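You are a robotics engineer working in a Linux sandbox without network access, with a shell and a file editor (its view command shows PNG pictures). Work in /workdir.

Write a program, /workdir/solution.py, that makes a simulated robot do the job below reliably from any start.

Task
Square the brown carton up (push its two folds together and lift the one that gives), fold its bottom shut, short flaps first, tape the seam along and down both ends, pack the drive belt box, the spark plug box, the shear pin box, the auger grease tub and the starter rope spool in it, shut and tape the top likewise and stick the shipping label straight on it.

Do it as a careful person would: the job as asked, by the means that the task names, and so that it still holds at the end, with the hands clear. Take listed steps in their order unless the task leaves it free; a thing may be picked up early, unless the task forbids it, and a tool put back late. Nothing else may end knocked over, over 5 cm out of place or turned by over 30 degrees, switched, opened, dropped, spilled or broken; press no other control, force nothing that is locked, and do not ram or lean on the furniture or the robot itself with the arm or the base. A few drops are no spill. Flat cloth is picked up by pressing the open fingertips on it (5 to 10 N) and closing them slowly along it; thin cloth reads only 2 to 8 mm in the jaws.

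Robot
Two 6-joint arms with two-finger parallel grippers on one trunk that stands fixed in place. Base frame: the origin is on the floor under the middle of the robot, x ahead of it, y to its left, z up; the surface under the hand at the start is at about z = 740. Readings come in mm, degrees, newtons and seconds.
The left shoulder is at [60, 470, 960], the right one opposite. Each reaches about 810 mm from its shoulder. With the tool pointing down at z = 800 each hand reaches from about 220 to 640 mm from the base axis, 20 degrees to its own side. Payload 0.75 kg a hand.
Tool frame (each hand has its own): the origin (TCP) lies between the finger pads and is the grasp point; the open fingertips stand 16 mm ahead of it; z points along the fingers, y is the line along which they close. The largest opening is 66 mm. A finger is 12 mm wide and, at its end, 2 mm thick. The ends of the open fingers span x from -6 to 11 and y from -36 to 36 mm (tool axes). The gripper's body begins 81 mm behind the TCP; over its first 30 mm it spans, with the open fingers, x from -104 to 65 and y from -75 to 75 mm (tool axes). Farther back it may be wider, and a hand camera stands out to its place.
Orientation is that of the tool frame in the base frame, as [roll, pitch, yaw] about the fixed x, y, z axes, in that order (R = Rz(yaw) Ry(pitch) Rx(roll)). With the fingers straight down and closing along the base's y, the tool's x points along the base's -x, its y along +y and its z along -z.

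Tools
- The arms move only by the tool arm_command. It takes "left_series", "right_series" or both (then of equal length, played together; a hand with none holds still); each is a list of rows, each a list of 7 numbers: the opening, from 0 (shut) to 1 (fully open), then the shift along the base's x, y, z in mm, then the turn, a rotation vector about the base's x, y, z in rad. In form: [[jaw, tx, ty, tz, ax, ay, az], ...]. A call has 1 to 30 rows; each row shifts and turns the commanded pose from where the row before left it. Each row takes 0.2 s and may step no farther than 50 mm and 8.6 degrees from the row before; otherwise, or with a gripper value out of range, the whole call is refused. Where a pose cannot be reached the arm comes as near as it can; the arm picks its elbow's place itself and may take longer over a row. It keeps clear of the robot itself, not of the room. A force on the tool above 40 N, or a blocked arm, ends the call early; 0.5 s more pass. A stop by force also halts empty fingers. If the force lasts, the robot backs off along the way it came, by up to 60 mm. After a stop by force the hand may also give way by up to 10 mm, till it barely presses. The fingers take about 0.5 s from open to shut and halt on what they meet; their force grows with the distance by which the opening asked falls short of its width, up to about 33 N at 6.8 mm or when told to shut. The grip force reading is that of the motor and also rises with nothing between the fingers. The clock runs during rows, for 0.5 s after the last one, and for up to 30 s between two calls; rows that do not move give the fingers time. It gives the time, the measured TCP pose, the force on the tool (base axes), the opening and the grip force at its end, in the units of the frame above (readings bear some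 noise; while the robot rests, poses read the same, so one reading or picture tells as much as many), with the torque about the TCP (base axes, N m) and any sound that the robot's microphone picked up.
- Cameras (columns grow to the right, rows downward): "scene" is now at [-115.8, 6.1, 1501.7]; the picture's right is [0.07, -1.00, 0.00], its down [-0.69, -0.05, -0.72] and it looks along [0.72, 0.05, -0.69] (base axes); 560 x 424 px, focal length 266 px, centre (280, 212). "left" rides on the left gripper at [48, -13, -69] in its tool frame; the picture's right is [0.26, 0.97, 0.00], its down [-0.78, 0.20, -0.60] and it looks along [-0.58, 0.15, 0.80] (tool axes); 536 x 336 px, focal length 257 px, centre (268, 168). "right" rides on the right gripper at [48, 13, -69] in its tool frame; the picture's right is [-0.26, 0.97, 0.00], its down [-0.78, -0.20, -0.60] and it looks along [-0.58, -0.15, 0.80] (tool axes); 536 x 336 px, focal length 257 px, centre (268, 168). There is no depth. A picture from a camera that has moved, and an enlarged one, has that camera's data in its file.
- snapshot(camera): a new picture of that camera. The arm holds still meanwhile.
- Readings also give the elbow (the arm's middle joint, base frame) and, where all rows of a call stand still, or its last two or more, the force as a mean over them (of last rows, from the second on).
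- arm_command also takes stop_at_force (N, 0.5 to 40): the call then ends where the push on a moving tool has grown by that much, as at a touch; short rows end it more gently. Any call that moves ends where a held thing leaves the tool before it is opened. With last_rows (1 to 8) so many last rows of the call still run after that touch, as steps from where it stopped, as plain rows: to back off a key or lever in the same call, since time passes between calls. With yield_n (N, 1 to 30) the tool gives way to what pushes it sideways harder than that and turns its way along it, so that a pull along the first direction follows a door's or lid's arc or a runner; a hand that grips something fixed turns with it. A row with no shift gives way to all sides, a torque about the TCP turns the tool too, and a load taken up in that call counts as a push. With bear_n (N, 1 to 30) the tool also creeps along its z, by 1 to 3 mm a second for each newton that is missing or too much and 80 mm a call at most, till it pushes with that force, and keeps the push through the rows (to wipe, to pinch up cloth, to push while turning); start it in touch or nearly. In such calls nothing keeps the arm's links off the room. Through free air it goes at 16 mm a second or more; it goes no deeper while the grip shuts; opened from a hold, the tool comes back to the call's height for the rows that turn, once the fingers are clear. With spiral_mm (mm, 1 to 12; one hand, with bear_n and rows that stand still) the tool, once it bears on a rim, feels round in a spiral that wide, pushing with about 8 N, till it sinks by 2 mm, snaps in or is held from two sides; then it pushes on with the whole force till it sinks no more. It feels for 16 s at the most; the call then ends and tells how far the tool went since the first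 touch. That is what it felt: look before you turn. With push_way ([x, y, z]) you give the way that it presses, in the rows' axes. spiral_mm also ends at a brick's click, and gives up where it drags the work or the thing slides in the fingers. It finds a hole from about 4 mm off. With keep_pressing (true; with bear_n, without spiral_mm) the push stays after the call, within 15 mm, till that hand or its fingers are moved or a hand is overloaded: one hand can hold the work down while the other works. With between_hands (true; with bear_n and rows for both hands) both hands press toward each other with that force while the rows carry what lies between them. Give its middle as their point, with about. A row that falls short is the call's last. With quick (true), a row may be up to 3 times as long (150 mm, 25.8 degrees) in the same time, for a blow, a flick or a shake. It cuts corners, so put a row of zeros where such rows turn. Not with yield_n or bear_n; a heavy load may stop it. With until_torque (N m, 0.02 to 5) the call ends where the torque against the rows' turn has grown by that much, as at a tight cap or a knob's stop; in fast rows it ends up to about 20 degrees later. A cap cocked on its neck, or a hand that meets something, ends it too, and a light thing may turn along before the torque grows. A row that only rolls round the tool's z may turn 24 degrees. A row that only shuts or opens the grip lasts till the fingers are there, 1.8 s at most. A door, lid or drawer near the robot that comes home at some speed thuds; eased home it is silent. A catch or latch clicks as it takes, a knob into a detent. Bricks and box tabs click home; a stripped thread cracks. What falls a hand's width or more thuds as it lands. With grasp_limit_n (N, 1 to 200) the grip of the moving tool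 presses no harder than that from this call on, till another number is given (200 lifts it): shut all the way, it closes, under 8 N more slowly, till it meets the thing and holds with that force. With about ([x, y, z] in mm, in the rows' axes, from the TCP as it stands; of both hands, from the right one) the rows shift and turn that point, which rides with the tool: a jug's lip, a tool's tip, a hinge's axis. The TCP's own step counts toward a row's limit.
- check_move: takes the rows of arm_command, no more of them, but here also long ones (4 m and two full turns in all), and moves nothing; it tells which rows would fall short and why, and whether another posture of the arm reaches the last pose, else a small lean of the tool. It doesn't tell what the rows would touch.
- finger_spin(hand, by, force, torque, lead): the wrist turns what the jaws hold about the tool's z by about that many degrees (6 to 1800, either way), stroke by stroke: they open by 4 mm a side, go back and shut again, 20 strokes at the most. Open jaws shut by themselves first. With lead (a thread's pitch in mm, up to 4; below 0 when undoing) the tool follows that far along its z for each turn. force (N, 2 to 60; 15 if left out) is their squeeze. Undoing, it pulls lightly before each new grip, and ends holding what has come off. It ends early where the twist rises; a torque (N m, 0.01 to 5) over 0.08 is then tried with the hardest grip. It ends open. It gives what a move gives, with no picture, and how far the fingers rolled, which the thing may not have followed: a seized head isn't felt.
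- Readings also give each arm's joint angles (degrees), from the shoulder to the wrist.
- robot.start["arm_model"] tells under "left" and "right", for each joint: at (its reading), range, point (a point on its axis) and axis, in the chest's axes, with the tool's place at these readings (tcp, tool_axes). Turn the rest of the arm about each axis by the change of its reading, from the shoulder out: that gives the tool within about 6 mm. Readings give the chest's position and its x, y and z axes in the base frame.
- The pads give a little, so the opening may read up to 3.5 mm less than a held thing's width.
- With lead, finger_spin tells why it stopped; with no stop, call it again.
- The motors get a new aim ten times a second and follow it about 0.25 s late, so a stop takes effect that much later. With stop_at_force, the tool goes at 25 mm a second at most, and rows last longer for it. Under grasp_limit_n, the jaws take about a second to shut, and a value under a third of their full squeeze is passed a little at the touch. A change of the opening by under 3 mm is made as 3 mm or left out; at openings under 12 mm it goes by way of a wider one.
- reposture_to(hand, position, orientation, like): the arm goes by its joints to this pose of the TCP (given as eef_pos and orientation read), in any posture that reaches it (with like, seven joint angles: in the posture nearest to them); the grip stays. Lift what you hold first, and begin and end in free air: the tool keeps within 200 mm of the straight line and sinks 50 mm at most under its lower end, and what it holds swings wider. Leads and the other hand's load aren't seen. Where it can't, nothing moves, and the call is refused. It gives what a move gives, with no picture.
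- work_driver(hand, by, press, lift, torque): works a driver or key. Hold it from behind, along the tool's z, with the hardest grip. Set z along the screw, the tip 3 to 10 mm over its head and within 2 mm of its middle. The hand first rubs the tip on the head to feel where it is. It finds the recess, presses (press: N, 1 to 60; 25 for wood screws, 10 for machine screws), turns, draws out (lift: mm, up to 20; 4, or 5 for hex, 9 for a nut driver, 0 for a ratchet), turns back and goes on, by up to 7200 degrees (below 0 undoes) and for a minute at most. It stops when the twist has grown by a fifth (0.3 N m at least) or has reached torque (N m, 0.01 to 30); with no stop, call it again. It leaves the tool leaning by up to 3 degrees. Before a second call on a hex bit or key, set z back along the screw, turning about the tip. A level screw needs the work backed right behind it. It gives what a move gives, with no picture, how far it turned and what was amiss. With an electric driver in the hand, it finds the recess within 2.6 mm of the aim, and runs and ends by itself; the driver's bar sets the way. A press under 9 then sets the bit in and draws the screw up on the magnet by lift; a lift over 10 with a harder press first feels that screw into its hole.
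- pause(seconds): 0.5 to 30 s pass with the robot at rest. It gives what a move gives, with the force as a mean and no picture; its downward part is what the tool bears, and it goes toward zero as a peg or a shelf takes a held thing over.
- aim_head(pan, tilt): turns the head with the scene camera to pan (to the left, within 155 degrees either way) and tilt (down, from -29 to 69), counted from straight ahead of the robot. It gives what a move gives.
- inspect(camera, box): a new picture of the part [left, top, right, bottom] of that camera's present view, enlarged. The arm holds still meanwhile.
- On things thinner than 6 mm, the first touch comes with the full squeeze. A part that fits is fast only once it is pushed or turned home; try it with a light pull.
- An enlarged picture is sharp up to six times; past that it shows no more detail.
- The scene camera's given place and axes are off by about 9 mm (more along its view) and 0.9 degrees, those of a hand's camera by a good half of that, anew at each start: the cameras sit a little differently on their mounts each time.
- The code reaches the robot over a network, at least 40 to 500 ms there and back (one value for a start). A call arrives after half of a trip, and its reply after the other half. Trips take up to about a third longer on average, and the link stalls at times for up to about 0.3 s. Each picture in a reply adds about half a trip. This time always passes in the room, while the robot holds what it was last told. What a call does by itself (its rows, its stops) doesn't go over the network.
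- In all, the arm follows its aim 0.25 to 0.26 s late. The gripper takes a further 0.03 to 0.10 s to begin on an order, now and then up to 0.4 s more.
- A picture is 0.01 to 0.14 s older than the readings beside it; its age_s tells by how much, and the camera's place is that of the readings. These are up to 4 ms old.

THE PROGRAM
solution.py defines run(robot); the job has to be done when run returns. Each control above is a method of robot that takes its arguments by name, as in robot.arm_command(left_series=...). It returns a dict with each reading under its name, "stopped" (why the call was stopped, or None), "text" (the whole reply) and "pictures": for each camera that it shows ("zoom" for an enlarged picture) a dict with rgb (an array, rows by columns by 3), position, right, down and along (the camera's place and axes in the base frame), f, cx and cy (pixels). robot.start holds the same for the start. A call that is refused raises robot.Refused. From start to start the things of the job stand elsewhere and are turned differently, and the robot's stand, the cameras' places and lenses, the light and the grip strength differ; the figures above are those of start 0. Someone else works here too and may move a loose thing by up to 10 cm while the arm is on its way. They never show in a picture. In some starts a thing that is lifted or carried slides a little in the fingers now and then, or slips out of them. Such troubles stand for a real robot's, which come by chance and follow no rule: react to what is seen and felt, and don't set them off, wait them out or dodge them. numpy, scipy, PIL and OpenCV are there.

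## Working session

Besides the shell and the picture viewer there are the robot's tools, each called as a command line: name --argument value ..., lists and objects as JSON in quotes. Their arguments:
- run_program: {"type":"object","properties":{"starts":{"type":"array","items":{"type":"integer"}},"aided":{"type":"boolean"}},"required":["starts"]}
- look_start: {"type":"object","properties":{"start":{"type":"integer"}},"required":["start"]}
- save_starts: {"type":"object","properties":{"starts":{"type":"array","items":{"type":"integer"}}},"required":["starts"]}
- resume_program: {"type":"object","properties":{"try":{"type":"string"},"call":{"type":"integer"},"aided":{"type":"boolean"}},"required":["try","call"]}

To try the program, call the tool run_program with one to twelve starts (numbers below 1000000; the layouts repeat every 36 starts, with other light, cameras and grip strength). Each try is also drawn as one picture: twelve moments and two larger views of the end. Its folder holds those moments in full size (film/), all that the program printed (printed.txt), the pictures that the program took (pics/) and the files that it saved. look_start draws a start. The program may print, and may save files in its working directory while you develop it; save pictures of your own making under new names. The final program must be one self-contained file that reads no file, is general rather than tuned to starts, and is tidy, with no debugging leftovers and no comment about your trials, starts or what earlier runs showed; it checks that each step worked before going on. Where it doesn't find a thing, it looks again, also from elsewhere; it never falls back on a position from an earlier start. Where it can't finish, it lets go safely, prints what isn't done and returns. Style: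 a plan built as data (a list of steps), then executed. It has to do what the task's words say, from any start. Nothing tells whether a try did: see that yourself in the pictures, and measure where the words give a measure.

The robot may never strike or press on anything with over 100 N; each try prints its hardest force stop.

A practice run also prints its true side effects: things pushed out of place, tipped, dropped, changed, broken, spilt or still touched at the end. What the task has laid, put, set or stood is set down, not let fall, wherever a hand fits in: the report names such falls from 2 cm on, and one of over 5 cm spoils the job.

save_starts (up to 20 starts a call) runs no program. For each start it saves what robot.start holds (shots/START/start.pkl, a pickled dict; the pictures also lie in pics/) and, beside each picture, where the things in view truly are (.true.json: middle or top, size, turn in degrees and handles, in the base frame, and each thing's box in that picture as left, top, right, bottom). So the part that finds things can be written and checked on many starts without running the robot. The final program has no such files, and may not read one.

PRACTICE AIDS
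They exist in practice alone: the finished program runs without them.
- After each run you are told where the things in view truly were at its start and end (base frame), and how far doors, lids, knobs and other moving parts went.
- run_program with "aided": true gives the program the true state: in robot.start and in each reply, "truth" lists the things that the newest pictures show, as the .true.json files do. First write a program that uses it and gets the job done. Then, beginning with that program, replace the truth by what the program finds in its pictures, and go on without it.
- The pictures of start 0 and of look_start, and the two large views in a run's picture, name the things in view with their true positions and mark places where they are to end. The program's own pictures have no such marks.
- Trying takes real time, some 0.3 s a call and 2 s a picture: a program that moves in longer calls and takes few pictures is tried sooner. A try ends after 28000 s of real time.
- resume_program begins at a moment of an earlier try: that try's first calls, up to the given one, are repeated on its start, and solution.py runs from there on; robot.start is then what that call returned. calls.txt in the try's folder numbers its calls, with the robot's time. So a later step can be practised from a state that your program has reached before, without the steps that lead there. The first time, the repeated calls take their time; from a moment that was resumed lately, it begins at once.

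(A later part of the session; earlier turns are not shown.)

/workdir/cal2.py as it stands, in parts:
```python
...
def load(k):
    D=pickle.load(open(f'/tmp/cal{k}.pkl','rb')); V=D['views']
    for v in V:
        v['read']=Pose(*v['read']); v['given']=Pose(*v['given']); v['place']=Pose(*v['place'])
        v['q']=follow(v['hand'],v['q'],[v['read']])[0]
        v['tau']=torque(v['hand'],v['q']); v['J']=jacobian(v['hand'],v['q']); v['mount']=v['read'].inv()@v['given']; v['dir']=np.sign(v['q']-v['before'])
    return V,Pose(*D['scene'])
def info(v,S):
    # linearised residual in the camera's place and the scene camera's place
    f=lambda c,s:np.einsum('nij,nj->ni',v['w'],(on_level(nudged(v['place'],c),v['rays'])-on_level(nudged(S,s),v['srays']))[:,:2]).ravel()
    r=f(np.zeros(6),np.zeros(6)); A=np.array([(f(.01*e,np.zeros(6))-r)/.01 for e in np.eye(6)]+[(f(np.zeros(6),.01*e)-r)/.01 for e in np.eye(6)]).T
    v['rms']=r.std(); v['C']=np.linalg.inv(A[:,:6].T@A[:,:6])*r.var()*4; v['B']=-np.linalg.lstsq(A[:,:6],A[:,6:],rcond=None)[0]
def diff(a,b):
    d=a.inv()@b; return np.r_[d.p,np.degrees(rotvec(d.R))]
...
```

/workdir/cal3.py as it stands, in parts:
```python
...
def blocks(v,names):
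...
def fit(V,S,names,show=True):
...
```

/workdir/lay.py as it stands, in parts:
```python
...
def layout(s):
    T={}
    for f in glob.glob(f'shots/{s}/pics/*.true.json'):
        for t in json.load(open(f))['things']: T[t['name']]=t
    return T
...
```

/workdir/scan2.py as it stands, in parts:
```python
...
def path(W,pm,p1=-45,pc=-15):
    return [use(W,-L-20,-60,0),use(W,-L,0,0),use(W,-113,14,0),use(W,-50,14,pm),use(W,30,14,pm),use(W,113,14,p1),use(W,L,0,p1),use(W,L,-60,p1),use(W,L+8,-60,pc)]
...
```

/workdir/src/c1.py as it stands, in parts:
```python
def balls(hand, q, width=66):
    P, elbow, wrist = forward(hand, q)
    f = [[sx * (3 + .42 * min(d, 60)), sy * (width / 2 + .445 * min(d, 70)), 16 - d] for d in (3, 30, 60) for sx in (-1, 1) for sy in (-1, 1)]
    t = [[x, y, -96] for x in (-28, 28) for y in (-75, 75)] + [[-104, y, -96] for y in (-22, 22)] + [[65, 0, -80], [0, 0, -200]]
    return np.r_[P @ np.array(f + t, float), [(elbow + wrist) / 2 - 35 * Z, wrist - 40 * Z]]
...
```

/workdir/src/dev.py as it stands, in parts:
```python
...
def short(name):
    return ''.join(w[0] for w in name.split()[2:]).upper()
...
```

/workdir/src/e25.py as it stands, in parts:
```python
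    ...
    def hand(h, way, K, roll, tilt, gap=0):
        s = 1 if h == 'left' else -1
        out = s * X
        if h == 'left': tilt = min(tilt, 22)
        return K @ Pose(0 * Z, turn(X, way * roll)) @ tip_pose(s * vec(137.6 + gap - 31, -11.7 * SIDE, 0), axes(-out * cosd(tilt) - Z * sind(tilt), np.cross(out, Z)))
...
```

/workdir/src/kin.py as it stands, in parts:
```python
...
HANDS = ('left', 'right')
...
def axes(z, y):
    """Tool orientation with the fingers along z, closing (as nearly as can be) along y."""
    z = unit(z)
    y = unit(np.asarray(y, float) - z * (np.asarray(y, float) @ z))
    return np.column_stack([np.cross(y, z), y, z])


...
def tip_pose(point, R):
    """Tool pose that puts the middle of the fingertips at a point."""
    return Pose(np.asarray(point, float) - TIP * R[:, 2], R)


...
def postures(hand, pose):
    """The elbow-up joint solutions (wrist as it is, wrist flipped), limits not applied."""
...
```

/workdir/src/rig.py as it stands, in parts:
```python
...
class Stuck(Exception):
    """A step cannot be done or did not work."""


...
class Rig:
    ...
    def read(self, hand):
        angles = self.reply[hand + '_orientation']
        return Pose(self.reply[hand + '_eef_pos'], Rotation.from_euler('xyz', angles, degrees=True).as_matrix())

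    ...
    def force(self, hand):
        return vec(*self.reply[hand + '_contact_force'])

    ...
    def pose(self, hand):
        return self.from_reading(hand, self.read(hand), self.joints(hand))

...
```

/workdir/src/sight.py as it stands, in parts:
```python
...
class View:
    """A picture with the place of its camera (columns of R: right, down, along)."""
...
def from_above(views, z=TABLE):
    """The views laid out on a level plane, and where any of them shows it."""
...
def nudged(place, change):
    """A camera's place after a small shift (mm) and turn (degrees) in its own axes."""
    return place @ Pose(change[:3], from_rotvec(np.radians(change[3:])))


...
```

```bash
cd /workdir; cat > cal4.py <<'E'
from cal3 import *
data={}
for k in (17,34,3,22):
    V,S=load(k)
    for v in V: info(v,S)
    data[k]=V,S
    fit([v for v in V if len(v['rays'])>40],S,['off','base','len'])
for h in HANDS:
    c=[]
    for v in data[34][0]:
        if v['hand']!=h or v['q'][4]<0: continue
        n=[max([len(u['rays']) for u in data[k][0] if u['hand']==h and np.abs(u['q']-v['q']).max()<4],default=0) for k in data]
        if min(n)>40: print(h,v['q'].round().astype(int).tolist(),n)
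E
python3 cal4.py
```

```text
['off', 'base', 'len'] tip med 0.5 p90 1.0 ang 0.10
     [-1.14  0.64  0.09  4.19  0.6   0.11  1.16  0.05 -0.4  -1.98 -3.21  0.63 -2.05 -1.77] mount [-4.9  -1.3  -3.79  0.12  0.1   0.16]
     [-0.74  0.14  0.06  2.95  0.44 -0.29  1.39 -1.43 -0.93  1.08 -0.59 -0.41 -1.83 -1.64] mount [-7.04 -3.78 12.13  0.18  0.06  0.16]
     scene [ -2.92  -2.53 -11.92  -0.54   0.5    0.19]
['off', 'base', 'len'] tip med 0.7 p90 1.5 ang 0.15
     [-0.04 -0.   -0.22  1.07 -0.72 -1.98  1.26 -2.7   0.65 -0.28  0.75  0.03 -1.09 -0.7 ] mount [ 3.71  0.77 -2.24 -0.4   0.17  0.11]
     [ 0.6  -0.24  0.15 -3.57 -1.01 -2.74 -3.75  1.5  -0.26 -0.69  1.1   0.34 -0.1  -0.72] mount [ 1.33  0.34  7.95 -0.05  0.12 -0.03]
     scene [-0.17  5.36 -1.85  0.18 -0.33 -0.3 ]
['off', 'base', 'len'] tip med 0.5 p90 1.3 ang 0.08
     [ 0.6  -0.12 -0.04 -3.31  2.33  1.81  2.89 -2.61 -0.31  0.85  0.68 -0.33 -0.74 -1.21] mount [-0.67 -0.63 -0.08 -0.24 -0.29 -0.28]
     [ 0.14  0.24  0.62  0.85 -0.94  0.21  1.12  1.24  0.57  0.26 -2.47  0.07 -0.59 -0.6 ] mount [ 1.4  -0.33 -9.79 -0.54  0.19  0.13]
     scene [ -2.42  -3.81 -26.06   0.34  -0.42  -0.42]
['off', 'base', 'len'] tip med 0.6 p90 1.2 ang 0.10
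     [-1.13  0.25  0.06  3.94  0.1   0.36  0.82  0.42 -0.41 -1.82 -1.54  0.63 -0.74 -0.28] mount [-0.44  0.38 -5.05 -0.4  -0.17 -0.13]
     [-0.5   0.42 -0.91  1.71  1.3  -1.42  0.18 -3.35 -0.36  0.26 -0.14 -0.28 -0.57 -0.05] mount [-8.5   0.76  1.86 -0.09 -0.21 -0.08]
     scene [-0.33 -0.32 -1.25  1.22 -0.99  0.36]
left [51, -3, 132, -80, 36, -44] [131, 52, 131, 64]
left [24, 16, 80, 21, 75, 12] [223, 153, 189, 93]
left [28, 14, 103, 57, 49, 76] [100, 95, 48, 45]
left [7, 14, 104, 45, 71, 95] [121, 109, 70, 68]
left [39, 0, 110, -24, 51, 104] [284, 287, 286, 144]
left [32, 21, 72, -2, 76, 96] [364, 308, 330, 231]
left [39, 39, 35, 25, 90, 129] [156, 165, 142, 109]
left [25, 2, 125, 70, 45, 35] [148, 145, 67, 52]
left [54, 10, 100, -25, 25, -166] [112, 147, 84, 66]
left [63, 39, 61, -49, 89, -150] [282, 293, 249, 163]
left [55, 33, 48, -28, 78, -123] [198, 174, 148, 92]
right [67, 23, 78, -4, 66, 64] [144, 119, 111, 43]
right [25, 15, 102, 1, 55, 96] [142, 115, 54, 72]
right [60, 17, 78, 10, 67, 105] [99, 168, 87, 83]
right [50, 31, 61, -16, 62, 150] [137, 129, 92, 93]
right [22, -7, 111, 10, 53, 129] [196, 189, 140, 111]
right [34, -5, 92, 16, 88, 63] [55, 313, 270, 151]
right [29, 10, 90, 26, 82, -30] [145, 131, 97, 58]
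right [72, 19, 75, -33, 75, -78] [248, 258, 234, 123]
right [54, 16, 97, -49, 32, -148] [119, 134, 64, 47]
right [46, 51, 37, 40, 88, 22] [257, 241, 204, 147]
```

```bash
cd /workdir; mkdir -p old; cp -r src old/src1; cp mock.py old/mock1.py; mkdir -p s2; cat > s2/a_kin.py <<'E'
"""Sets up a flat carton, tapes its bottom, packs it, tapes its top and labels it, with two arms."""

import itertools

import cv2
import numpy as np
from scipy.optimize import least_squares
from scipy.spatial import cKDTree
from scipy.spatial.transform import Rotation

X, Y, Z = np.eye(3)
HANDS = ('left', 'right')
TABLE = 740.0
TIP = 16.0
OPENING = 66.0


class Stuck(Exception):
    """A step cannot be done or did not work."""


# ---------------------------------------------------------------- geometry

def vec(*v):
    return np.array(v, float)


def length(v):
    return np.linalg.norm(v, axis=-1)


def unit(v):
    return np.asarray(v, float) / length(v)


def cos(degrees):
    return np.cos(np.radians(degrees))


def sin(degrees):
    return np.sin(np.radians(degrees))


def rotvec(R):
    return Rotation.from_matrix(R).as_rotvec()


def from_rotvec(v):
    return Rotation.from_rotvec(v).as_matrix()


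def turn(axis, degrees):
    return from_rotvec(unit(axis) * np.radians(degrees))


def heading(degrees):
    return vec(cos(degrees), sin(degrees), 0)


def azimuth(v):
    return np.degrees(np.arctan2(v[..., 1], v[..., 0]))


def wrap(a, period=360.0):
    return (a + period / 2) % period - period / 2


def axes(z, y):
    """Tool orientation with the fingers along z, closing (as nearly as can be) along y."""
    z = unit(z)
    y = unit(y - z * (y @ z))
    return np.column_stack([np.cross(y, z), y, z])


def leaning(way, degrees):
    """The direction that points down and, by so many degrees, along a level way."""
    return way * sin(degrees) - Z * cos(degrees)


class Pose:
    """A rigid placement, or a run of them: position p (mm) and orientation R."""

    def __init__(self, p, R=np.eye(3)):
        self.p, self.R = np.array(p, float), np.array(R, float)

    def __matmul__(self, other):
        if isinstance(other, Pose):
            return Pose(self @ other.p, self.R @ other.R)
        return self.p + np.asarray(other, float) @ self.R.T

    def __getitem__(self, i):
        return Pose(self.p[i], self.R[i])

    @property
    def yaw(self):
        return azimuth(self.R[:, 0])

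    def inv(self):
        return Pose(-self.R.T @ self.p, self.R.T)

    def shifted(self, d):
        return Pose(self.p + d, self.R)

    def turned(self, axis, degrees, about=None):
        about = self.p if about is None else about
        Q = turn(axis, degrees)
        return Pose(about + Q @ (self.p - about), Q @ self.R)

    def toward(self, other, t):
        t = np.asarray(t, float)[..., None]
        return Pose(self.p + t * (other.p - self.p), from_rotvec(t * rotvec(other.R @ self.R.T)) @ self.R)

    def gap(self, other):
        """Millimetres and degrees to another pose."""
        cosine = (np.sum(self.R * other.R) - 1) / 2
        return length(other.p - self.p), np.degrees(np.arccos(np.clip(cosine, -1, 1)))

    def backed(self, distance):
        return self.shifted(-distance * self.R[:, 2])


def level(x, y, z, yaw):
    return Pose([x, y, z], turn(Z, yaw))


def tip_pose(point, R):
    """Tool pose that puts the middle of the fingertips at a point."""
    return Pose(point, R).backed(TIP)


def subdivide(paths, step, turn_step):
    """Runs of poses, a small step apart, that take the hands through their waypoints together."""
    runs = {h: [p[0].toward(p[0], [0])] for h, p in paths.items()}
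    for i in range(1, max(map(len, paths.values()))):
        legs = {h: (p[min(i, len(p)) - 1], p[min(i, len(p) - 1)]) for h, p in paths.items()}
        n = max(1, int(np.ceil(max(max(vec(*a.gap(b)) / [step, turn_step]) for a, b in legs.values()) - 1e-3)))
        for h, (a, b) in legs.items():
            runs[h].append(a.toward(b, np.arange(1, n + 1) / n))
    return {h: Pose(np.concatenate([r.p for r in run]), np.concatenate([r.R for r in run])) for h, run in runs.items()}


# ---------------------------------------------------------------- arm kinematics

SHOULDER = {'left': vec(60, 470, 960), 'right': vec(60, -470, 960)}
MIRROR = {'left': vec(-1, 1, 1, -1, 1, -1), 'right': np.ones(6)}
UPPER, UPPER_LEAN, FORE, HAND = 305.85, 11.227, 300.0, 199.7
JOINT_LOW = vec(-175, -104, UPPER_LEAN + 6, -175, -105, -175)
JOINT_HIGH = vec(175, 70, 178, 175, 126, 175)
WRIST_TO_TOOL = np.array([[0, 0, 1.0], [0, 1, 0], [-1, 0, 0]])


def about_axis(i, degrees):
    j, k = (i + 1) % 3, (i + 2) % 3
    R = np.zeros(np.shape(degrees) + (3, 3))
    R[..., i, i] = 1
    R[..., j, j] = R[..., k, k] = cos(degrees)
    R[..., k, j], R[..., j, k] = sin(degrees), -sin(degrees)
    return R


def limbs(hand, joints):
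    """Tool pose, elbow and wrist for six joint angles, or for a run of them."""
    q = (joints * MIRROR[hand]).T
    waist = about_axis(2, q[0])
    elbow = SHOULDER[hand] + (waist @ about_axis(1, q[1] + UPPER_LEAN))[..., 2] * UPPER
    fore = waist @ about_axis(1, q[1] + q[2] - 90)
    wrist = elbow + fore[..., 0] * FORE
    R = fore @ about_axis(0, q[3]) @ about_axis(1, q[4]) @ about_axis(0, q[5]) @ WRIST_TO_TOOL
    return Pose(wrist + HAND * R[..., 2], R), elbow, wrist


def forward(hand, joints):
    return limbs(hand, joints)[0]


def inverse(hand, pose, bend):
    """Elbow-up joint angles with the wrist bent one way (1) or the other (-1); the arm stretches where it is too short."""
    w = pose.p - HAND * pose.R[..., 2] - SHOULDER[hand]
    d = length(w)

    def corner(a, b, opposite):
        return np.degrees(np.arccos(np.clip((a * a + b * b - opposite * opposite) / (2 * a * b), -1, 1)))

    q0 = azimuth(w)
    q1 = np.degrees(np.arccos(w[..., 2] / d)) - corner(UPPER, d, FORE) - UPPER_LEAN
    q2 = 180 - corner(UPPER, FORE, d) + UPPER_LEAN
    M = about_axis(1, 90 - q1 - q2) @ about_axis(2, -q0) @ pose.R @ WRIST_TO_TOOL.T
    q3 = np.arctan2(bend * M[..., 1, 0], -bend * M[..., 2, 0])
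    q4 = bend * np.arccos(np.clip(M[..., 0, 0], -1, 1))
    q5 = np.arctan2(bend * M[..., 0, 1], bend * M[..., 0, 2])
    return np.stack([q0, q1, q2, *np.degrees([q3, q4, q5])], -1) * MIRROR[hand]


def follow(hand, run, bend):
    """Joint angles along a run of poses, without jumps of a whole turn."""
    return np.degrees(np.unwrap(np.radians(inverse(hand, run, bend)), axis=0))


def slack(q):
    """Degrees left to the nearest joint limit or to the outstretched elbow."""
    return min((q - JOINT_LOW).min(), (JOINT_HIGH - q).min())


def radial(hand, point):
    """The level direction from a shoulder to a point."""
    return heading(azimuth(point - SHOULDER[hand]))


# ---------------------------------------------------------------- keeping clear

def grid(*values):
    return np.array(list(itertools.product(*values)), float)


# The gripper behind the fingers as balls (x, y, z, radius) in the tool's axes.
GRIPPER = np.vstack([grid((-18, 18), (-40, -15, 15, 40), (-91, -101), [10]),
                     grid((-12, 12), (-65, 65), (-91, -101), [10]),
                     grid((-94, -70, -45), (-12, 12), (-93, -105), [10]),
                     [[50, 0, -82, 16], [0, 0, -135, 33], [0, 0, -170, 36], [0, 0, -200, 40]]])
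FINGER = grid((4, 18, 32, 46, 60, 75), (-1, 1), (-1, 1))


def placed(run, balls):
    """Balls given in the tool's axes, at each pose of a run."""
    middles = run.p[..., None, :] + balls[:, :3] @ np.swapaxes(run.R, -1, -2)
    return np.concatenate([middles, np.broadcast_to(balls[:, 3:], (*middles.shape[:-1], 1))], -1)


def arm_balls(hand, joints, width):
    """Balls that cover the fingers and the rest of an arm, at each posture of a run."""
    run, elbow, wrist = limbs(hand, np.atleast_2d(joints))
    back, across, side = FINGER.T
    fingers = np.c_[across * (3 + 0.42 * np.minimum(back, 60)), side * (width / 2 + 0.445 * np.minimum(back, 70) - 1),
                    TIP - back, np.full(len(back), 3)]
    links = np.stack([elbow + t * (wrist - elbow) for t in np.arange(0, 1, 0.14)], 1)
    links = np.concatenate([links, np.full((*links.shape[:2], 1), 34)], -1)
    return placed(run, fingers), np.concatenate([placed(run, GRIPPER), links], 1)


class Block:
    """A box-shaped obstacle."""

    def __init__(self, pose, size):
        self.pose, self.half = pose, vec(*size) / 2

    def distance(self, points):
        d = np.abs((points - self.pose.p) @ self.pose.R) - self.half
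        return length(np.maximum(d, 0)) + np.minimum(d.max(-1), 0)


def clearance(balls, blocks):
    """For each posture of a run, the least room between its balls and some blocks."""
    room = np.full(len(balls), 999.0)
    for block in blocks:
        room = np.minimum(room, (block.distance(balls[..., :3]) - balls[..., 3]).min(1))
    return room


def between(balls, others):
    """For each posture of a run, the least room between the balls of two arms."""
    apart = length(balls[:, :, None, :3] - others[:, None, :, :3])
    return (apart - balls[:, :, None, 3] - others[:, None, :, 3]).min((1, 2))


BENCH = Block(Pose([400, 0, TABLE - 100]), (2000, 3000, 200))
STAND = Block(Pose([-93, 0, 740]), (600, 1600, 204))
SHOULDERS = [Block(Pose(s - 70 * Z), (130, 130, 240)) for s in SHOULDER.values()]
E
cat > /tmp/t.py <<'E'
import pickle
exec(open('/workdir/s2/a_kin.py').read()+open('/workdir/src/sight.py').read())
q=np.array([[20,10,80,30,60,40],[50,20,90,-120,-40,170.]])
for h in HANDS:
    print(inverse(h,forward(h,q[0]),1),inverse(h,forward(h,q),-1)[1],[a.shape for a in arm_balls(h,q,40)])
sc={17:[-4.8,-3.73,-12.97,-0.54,0.54,0.19],34:[0.7,4.4,-1.7,0.2,-0.51,-0.52],3:[-1.5,-5.04,-29.57,0.22,-0.5,-0.48],22:[-2.78,-0.39,-1.12,1.22,-1.,0.33]}
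for k,c in sc.items():
    D=pickle.load(open(f'/workdir/runs/076_start{k}/data.pkl','rb')); S=[View(p) for p in D['scene']+[D['whole']]]
    for v in S: v.place=nudged(v.place,np.array(c))
    ch,seen=from_above(S,833); g=ch.astype(float).mean(-1)
    print(k,[140+int(np.argmax(np.diff(g[:120,760+y-5:760+y+5].mean(1)))) for y in (-400,-200,0,200,400)], D['truth'].get('leaflet'), D['truth'].get('label feeder'))
E
python3 /tmp/t.py; python3 - <<'E'
import sys; sys.path.insert(0,'/workdir')
import os; os.chdir('/workdir')
from lay import layout
print(' '.join('%d:%d,%d,%d'%(k,*layout(k)['shipping label']['centre'][:2],layout(k)['shipping label']['yaw']+90) for k in range(36)))
print([(k,layout(k)['leaflet']['centre'],layout(k)['leaflet']['yaw']) for k in range(36) if 'leaflet' in layout(k)])
print([(k,layout(k)['red tape gun']['centre'][:2],layout(k)['red tape gun']['yaw']) for k in range(36) if 'red tape gun' in layout(k)])
E
```

```text
[20. 10. 80. 30. 60. 40.] [  50.   20.   90. -120.  -40.  170.] [(2, 24, 4), (2, 48, 4)]
[20. 10. 80. 30. 60. 40.] [  50.   20.   90. -120.  -40.  170.] [(2, 24, 4), (2, 48, 4)]
17 [176, 176, 176, 176, 176] None {'name': 'label feeder', 'centre': [679.0, -323.0, 777.0], 'size': [120.0, 118.0, 75.0], 'yaw': -82.0, 'tilt': 0, 'foot_top_z': [740.0, 815.0]}
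34 [180, 180, 181, 181, 181] {'name': 'leaflet', 'centre': [741.0, -17.0, 873.0], 'size': [420.0, 193.0, 265.0], 'yaw': -92.0, 'tilt': 0, 'foot_top_z': [740.0, 1005.0]} {'name': 'label feeder', 'centre': [635.0, -378.0, 777.0], 'size': [120.0, 118.0, 75.0], 'yaw': -80.0, 'tilt': 0, 'foot_top_z': [740.0, 815.0]}
3 [177, 176, 174, 172, 171] None {'name': 'label feeder', 'centre': [477.0, -311.0, 777.0], 'size': [120.0, 118.0, 75.0], 'yaw': -80.0, 'tilt': 0, 'foot_top_z': [740.0, 815.0]}
22 [178, 178, 203, 177, 177] None {'name': 'label feeder', 'centre': [541.0, -275.0, 777.0], 'size': [120.0, 118.0, 75.0], 'yaw': -90.0, 'tilt': 0, 'foot_top_z': [740.0, 815.0]}
0:565,-275,0 1:565,-375,0 2:514,-250,12 3:451,-316,10 4:609,-373,-15 5:436,-360,-9 6:515,-325,0 7:517,-362,18 8:612,-409,-11 9:584,-224,-23 10:571,-274,-8 11:703,-266,-5 12:565,-325,0 13:618,-436,19 14:565,-325,0 15:587,-446,-20 16:580,-445,16 17:653,-327,8 18:567,-380,2 19:553,-369,-2 20:501,-301,-13 21:565,-312,-1 22:515,-275,0 23:508,-327,-36 24:515,-275,0 25:581,-237,18 26:645,-336,-31 27:559,-314,24 28:474,-314,4 29:551,-354,-10 30:615,-375,0 31:508,-265,13 32:460,-314,10 33:570,-353,-2 34:610,-383,10 35:565,-425,0
[(2, [758.0, 136.0, 873.0], -92.0), (16, [710.0, -38.0, 873.0], -97.0), (34, [741.0, -17.0, 873.0], -92.0)]
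[(4, [374.0, -477.0], 1.0), (15, [365.0, -426.0], 9.0), (17, [436.0, -359.0], 6.0)]
```

```bash
cd /workdir; grep -h TEXT runs/*/log.txt | sed 's/[0-9]\+/N/g' | sort | uniq -c | sort -rn | head -5; grep -h -o "STOP.*" runs/*/log.txt | sed 's/[0-9]\+/N/g' | cut -c1-80 | sort | uniq -c | sort -rn | head -5; python3 - <<'E'
import pickle
H=pickle.load(open('/workdir/runs/065_start22/hist.pkl','rb'))
print([ (h[2],h[3].get('heard')) for h in H if h[3].get('heard')][:6]); print([k for k in H[-1][3]]); 
print([t for h in H for t in h[3].get('truth',[]) if 'gun' in t['name']][0])
D=pickle.load(open('/workdir/runs/076_start34/data.pkl','rb')); print(D['truth']['red tape gun'], D['truth']['auger grease tub'], D['truth']['brown carton back wall'], D['truth']['brown carton left top flap'], D['truth']['brown carton back top flap'])
E
cat > s2/b_rig.py <<'E'


# ---------------------------------------------------------------- moving the arms

FRICTION = vec(0.17, 0.93, 0.38, 0.2, 0.22, 0.15)  # degrees by which each joint trails its command
COMPLIANCE = vec(0.3, 0.25, 0.22, 0.5, 0.3, 2.0)  # degrees for each newton metre
HOME = vec(5, -15, 110, 0, 80, 0)
NO_FORCE = np.zeros(3)


def give(hand, q, force):
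    """Degrees by which each joint has to be told to go beyond its place for the tool to push with a force."""
    moves = (forward(hand, q + 0.01 * np.eye(6)).p - forward(hand, q).p) / 0.01
    return COMPLIANCE * np.degrees(moves @ force) / 1000


def joint_track(hand, postures):
    """Postures a row apart that go by the joints through the given ones."""
    track = [postures[0]]
    for a, b in zip(postures, postures[1:]):
        run = forward(hand, np.linspace(a, b, 9))
        shift, spin = np.max([run[i].gap(run[i + 1]) for i in range(8)], axis=0) * 8
        track += list(np.linspace(a, b, 2 + int(max(shift / 40, spin / 7.5, np.abs(b - a).max() / 10)))[1:])
    return np.array(track)


class Arm:
    """What is known of one arm and its hand."""

    def __init__(self):
        self.offset = np.zeros(6)  # true joint angles less the readings
        self.mount = np.zeros(6)  # true place of the hand camera against the given one
        self.aim = None  # the posture that it was last sent to, while it presses on something
        self.lag, self.strain = np.zeros(6), np.zeros(6)
        self.opening = OPENING
        self.load = 0.0
        self.held = np.zeros((0, 4))  # balls around what it holds, in the tool's axes


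class Rig:
    """The two arms. Goals are true poses; joint offsets, friction and softness are made up for in the rows."""

    def __init__(self, robot):
        self.robot = robot
        self.reply = dict(robot.start)
        self.arms = {h: Arm() for h in HANDS}
        self.sounds = []

    def call(self, name, **arguments):
        try:
            reply = getattr(self.robot, name)(**arguments)
        except self.robot.Refused as refusal:
            raise Stuck(f'{name} was refused: {refusal}') from None
        self.reply.update(reply)
        self.sounds.append(str(reply.get('heard') or ''))
        return reply

    def read_joints(self, hand):
        """The motors' angles, refined by the finer reading of the tool's pose."""
        q = np.delete(self.reply[hand + '_joint angles'], 2)
        R = Rotation.from_euler('xyz', self.reply[hand + '_orientation'], degrees=True).as_matrix()
        finer = wrap(inverse(hand, Pose(self.reply[hand + '_eef_pos'], R), np.sign(q[4]) or 1) - q)
        return q + finer if np.abs(finer).max() < 1 else q

    def joints(self, hand):
        return self.read_joints(hand) + self.arms[hand].offset

    def pose(self, hand):
        return forward(hand, self.joints(hand))

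    def tip(self, hand):
        return self.pose(hand) @ (TIP * Z)

    def width(self, hand):
        return self.reply[hand + '_width']

    def aim(self, hand):
        return self.joints(hand) if self.arms[hand].aim is None else self.arms[hand].aim

    def goal(self, hand):
        """Where the hand is, or is meant to be while it presses."""
        return forward(hand, self.aim(hand))

    def commands(self, hand, track, push):
        """Poses to command along a track of true postures, building up a push (N) over the first rows."""
        arm = self.arms[hand]
        lag, strain, out = arm.lag, arm.strain, [track[0] + arm.strain + arm.lag]
        for i in range(1, len(track)):
            change = (give(hand, track[i], push + arm.load * Z) - strain) / max(1, min(4, len(track)) - i)
            strain = strain + change
            lag = np.clip(lag + 6 * (track[i] - track[i - 1] + change), -FRICTION, FRICTION)
            out.append(track[i] + strain + lag)
        arm.lag, arm.strain = lag, strain
        run = forward(hand, np.array(out) - arm.offset)
        return [run[i] for i in range(len(out))]

    def drive(self, tracks, push):
        """Plays tracks of postures together; a stop or a row that falls short raises Stuck."""
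        runs = subdivide({h: self.commands(h, t, push.get(h, NO_FORCE)) for h, t in tracks.items()}, 49, 8.5)
        rows = {h + '_series': np.c_[np.full(len(run.p) - 1, self.arms[h].opening / OPENING), np.diff(run.p, axis=0),
                                     rotvec(run.R[1:] @ run.R[:-1].transpose(0, 2, 1))].tolist() for h, run in runs.items()}
        for h, track in tracks.items():
            self.arms[h].aim = track[-1] if h in push else None
        for i in range(0, len(next(iter(rows.values()))), 30):
            reply = self.call('arm_command', **{name: series[i:i + 30] for name, series in rows.items()})
            if reply['stopped'] or 'fell short' in reply['text']:
                for h in tracks:
                    self.arms[h].aim, self.arms[h].lag, self.arms[h].strain = None, np.zeros(6), np.zeros(6)
                raise Stuck(f'a move ended early: {reply["stopped"] or "a row fell short"}')

    def move(self, paths, step=25.0, push=None, jaws=None, rest=0):
        """Moves hands along straight lines through waypoints; push gives the force of each hand that is in touch."""
        paths, push, jaws = {h: p if isinstance(p, list) else [p] for h, p in paths.items()}, push or {}, jaws or {}
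        for h in (*push, *jaws):
            paths.setdefault(h, [self.goal(h)])
        tracks = {}
        for h, run in subdivide({h: [self.goal(h)] + p for h, p in paths.items()}, step, min(6.5, step / 2)).items():
            track = follow(h, run, np.sign(self.aim(h)[4]))
            track += 360 * np.round((self.aim(h) - track[0]) / 360)
            if slack(track) < min(-5, slack(track[0]) - 1):
                raise Stuck(f'the {h} hand cannot reach {np.round(run.p[-1])}')
            tracks[h] = np.vstack([track] + [track[-1]] * rest)
        for h, opening in jaws.items():
            self.arms[h].opening = opening
        self.drive(tracks, push)

    def press(self, push, rest=3):
        self.move({}, push=push, rest=rest)

    def grip(self, jaws):
        self.move({}, jaws=jaws, rest=3)

    def settle(self, goals, within=2.0):
        """Corrects free hands until they are within some millimetres of their goals."""
        for _ in range(3):
            off = {h: g for h, g in goals.items() if max(self.pose(h).gap(g)) > within}
            if off:
                self.move(off)

    def balls(self, hand, track, opening=None):
        """Balls around the fingers with what they hold, and around the rest of the arm."""
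        arm = self.arms[hand]
        fingers, body = arm_balls(hand, track, arm.opening if opening is None else opening)
        return np.concatenate([fingers, placed(forward(hand, np.atleast_2d(track)), arm.held)], 1), body

    def all_balls(self, hand, track):
        return np.concatenate(self.balls(hand, track), 1)

    def room(self, hand, track, blocks):
        """For each posture of a track, the room to the blocks and to the other arm where it is now."""
        other = HANDS[1 - HANDS.index(hand)]
        balls = self.all_balls(hand, track)
        own_side = [SHOULDERS[HANDS.index(hand)]]
        return np.min([clearance(balls, blocks), clearance(balls[:, :-8 or None], own_side),
                       between(balls, self.all_balls(other, self.joints(other)))], axis=0)

    def travel(self, hand, q, blocks, opening=None):
        """Takes a hand through free air to a posture, by its joints, over whatever is in the way."""
        now = self.joints(hand)
        if np.abs(now - q).max() < 2 and opening is None:
            return
        if opening is not None:
            self.arms[hand].opening = opening

        def raised(posture, degrees):
            return posture - degrees * np.eye(6)[1]

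        def drawn_in(posture, lift):
            return np.r_[raised(HOME, lift)[:3], posture[3:]]

        detours = [[]] + [[raised(now, a), raised(q, b)] for a, b in ((8, 0), (0, 8), (8, 8), (18, 18), (30, 30))]
        detours += [[raised(now, a), drawn_in(now, b), drawn_in(q, b), raised(q, a)] for a, b in ((0, 0), (12, 12), (25, 25))]
        best = None
        for detour in detours:
            track = joint_track(hand, [now, *detour, q])
            room = self.room(hand, track, blocks)
            spare = (room - np.minimum(30, np.minimum(*(r - 3 + 2.0 * np.arange(len(room))[::s] for r, s in ((room[0], 1), (room[-1], -1)))))).min()
            if best is None or spare > best[0]:
                best = spare, track, room
            if spare >= 0:
                break
        _, track, room = best
        if room.min() < min(5, room[0] - 5, room[-1] - 5):
            raise Stuck(f'the {hand} hand has no free way')
        if now[4] * q[4] < 0 or np.abs(track[:, 4]).min() < 6:
            bent = np.abs(track[:, 4]) > 14
            bent[[0, -1]] = True
            before = max(i for i in np.flatnonzero(bent) if i == 0 or track[i, 4] * q[4] < 0)
            after = before + 1 + int(np.argmax(bent[before + 1:]))
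            if before:
                self.drive({hand: track[:before + 1]}, {})
            self.reposture(hand, track[after])
            track = joint_track(hand, [self.joints(hand), *track[after:]])
        self.drive({hand: track}, {})

    def reposture(self, hand, q):
        """Swings the wrist through its straight position, which rows cannot do."""
        arm, now = self.arms[hand], self.joints(hand)
        pose = forward(hand, q - arm.offset)
        self.call('reposture_to', hand=hand, position=pose.p.tolist(), like=np.insert(q - arm.offset, 2, 0).tolist(),
                  orientation=Rotation.from_matrix(pose.R).as_euler('xyz', degrees=True).tolist())
        arm.aim, arm.lag, arm.strain = None, FRICTION * np.sign(q - now), np.zeros(6)

    def choose(self, options, blocks, touched=(), opening=OPENING, either_way=True, enough=12.0):
        """Picks, among (cost, {hand: waypoints}), the paths and postures with the best margins for their cost.

        The fingers may meet the touched blocks and the bench. Gives (margin, {hand: waypoints}, {hand: first posture}).
        """
        best = np.inf, -np.inf, None, None
        for cost, paths in sorted(options, key=lambda option: option[0]):
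            if cost - enough >= best[0]:
                break
            ways = {h: list(self.ways(h, run, blocks, touched, opening, either_way))
                    for h, run in subdivide(paths, 30, 12).items()}
            for combination in itertools.product(*ways.values()):
                margin = min(enough, *(way[0] for way in combination))
                effort = cost + sum(way[1] for way in combination)
                if len(paths) == 2 and effort - margin < best[0]:
                    margin = min(margin, between(*(way[4] for way in combination)).min() - 4)
                if effort - margin + 100 * (margin < 0) < best[0]:
                    best = (effort - margin + 100 * (margin < 0), margin,
                            {h: [Pose(p.p, p.R * way[2]) for p in paths[h]] for h, way in zip(paths, combination)},
                            {h: way[3] for h, way in zip(paths, combination)})
        return best[1:]

    def ways(self, hand, run, blocks, touched, opening, either_way):
        """The ways to follow a run of poses: (margin, effort, signs of the tool's axes, first posture, balls)."""
        for signs in (vec(1, 1, 1), vec(-1, -1, 1))[:1 + either_way]:
            for bend in (1, -1):
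                track = follow(hand, Pose(run.p, run.R * signs), bend)
                read = track - self.arms[hand].offset
                margin = min(slack(read) - 1, slack(track) + 2, (bend * read[:, 4]).min() - 12)
                if margin < -3:
                    continue
                fingers, body = self.balls(hand, track, opening)
                margin = min(margin, clearance(fingers, blocks).min(), clearance(body, [BENCH, *blocks, *touched]).min(),
                             clearance(body[:, :-8], [SHOULDERS[HANDS.index(hand)]]).min())
                effort = 0.005 * np.abs(track[0] - HOME).sum() + (bend < 0)
                yield margin, effort, signs, track[0], np.concatenate([fingers, body], 1)
E
```

```text
      7    TEXT left hand out of reach, approached as far as the arm can: row N (row N: the arm would meet the robot's body; short by N.N mm and N.N degrees)
      1    TEXT right hand out of reach, approached as far as the arm can: row N (row N: the arm would meet the robot's body; short by N.N mm and N.N degrees)
     17 STOP stopped in row N (right hand): the force on the tool passed its limit at N 
     11 STOP stopped in row N (left hand): the force on the tool passed its limit at N N
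      3 STOP row N (right hand): the force on the tool passed its limit at N || LW=N.N c
      2 STOP row N (left hand): the force on the tool passed its limit at N  || LW=N.N c
      2 STOP row N (left hand): the force on the tool changed by as much as w || LW=N.N 
[('down -2', 'rip'), ('down -2', 'rip'), ('down -20', 'rip'), ('down -38', 'rip'), ('down -38', 'rip'), ('off', 'rip')]
['stopped', 'text', 'clock', 'left_eef_pos', 'left_orientation', 'left_contact_force', 'left_moment', 'left_width', 'left_finger_force', 'left_joint angles', 'left_elbow', 'right_eef_pos', 'right_orientation', 'right_contact_force', 'right_moment', 'right_width', 'right_finger_force', 'right_joint angles', 'right_elbow', "left joints allow a turn about the tool's z of", 'chest position', 'chest axes', 'head pan, tilt', 'truth', 'arm_model', 'left_mean force', 'right_mean force', "right joints allow a turn about the tool's z of", 'taken', '3.11 times; it has an f, cx and cy of its own', 'heard', 'cmd']
{'name': 'red tape gun', 'centre': [275.0, -203.0, 1175.0], 'size': [307.0, 125.0, 58.0], 'yaw': -37.0, 'tilt': 90, 'foot_top_z': [1013.0, 1337.0], 'handles': [[248.0, -183.0, 1264.0]]}
{'name': 'red tape gun', 'centre': [376.0, -452.0, 769.0], 'size': [307.0, 125.0, 58.0], 'yaw': 24.0, 'tilt': 0, 'foot_top_z': [740.0, 798.0], 'handles': [[297.0, -505.0, 769.0]]} {'name': 'auger grease tub', 'centre': [292.0, 214.0, 758.0], 'size': [49.0, 49.0, 36.0], 'yaw': 110.0, 'tilt': 0, 'foot_top_z': [740.0, 776.0]} {'name': 'brown carton back wall', 'centre': [359.0, -104.0, 751.0], 'moves': 'turns', 'axis': [-0.99, -0.16, 0.0], 'pivot': [376.0, -213.0, 749.0], 'now': 178.0, 'shut_open': [90.0, 0.0]} {'name': 'brown carton left top flap', 'centre': [413.0, 92.0, 748.0], 'handles': [[442.0, 96.0, 748.0]],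 'moves': 'turns', 'axis': [-0.16, 0.99, -0.03], 'pivot': [375.0, 86.0, 748.0], 'now': 0.0, 'shut_open': [90.0, 0.0]} {'name': 'brown carton back top flap', 'centre': [446.0, -90.0, 751.0], 'handles': [[476.0, -86.0, 751.0]], 'moves': 'turns', 'axis': [-0.16, 0.99, 0.0], 'pivot': [409.0, -96.0, 751.0], 'now': 0.0, 'shut_open': [90.0, 0.0]}
```

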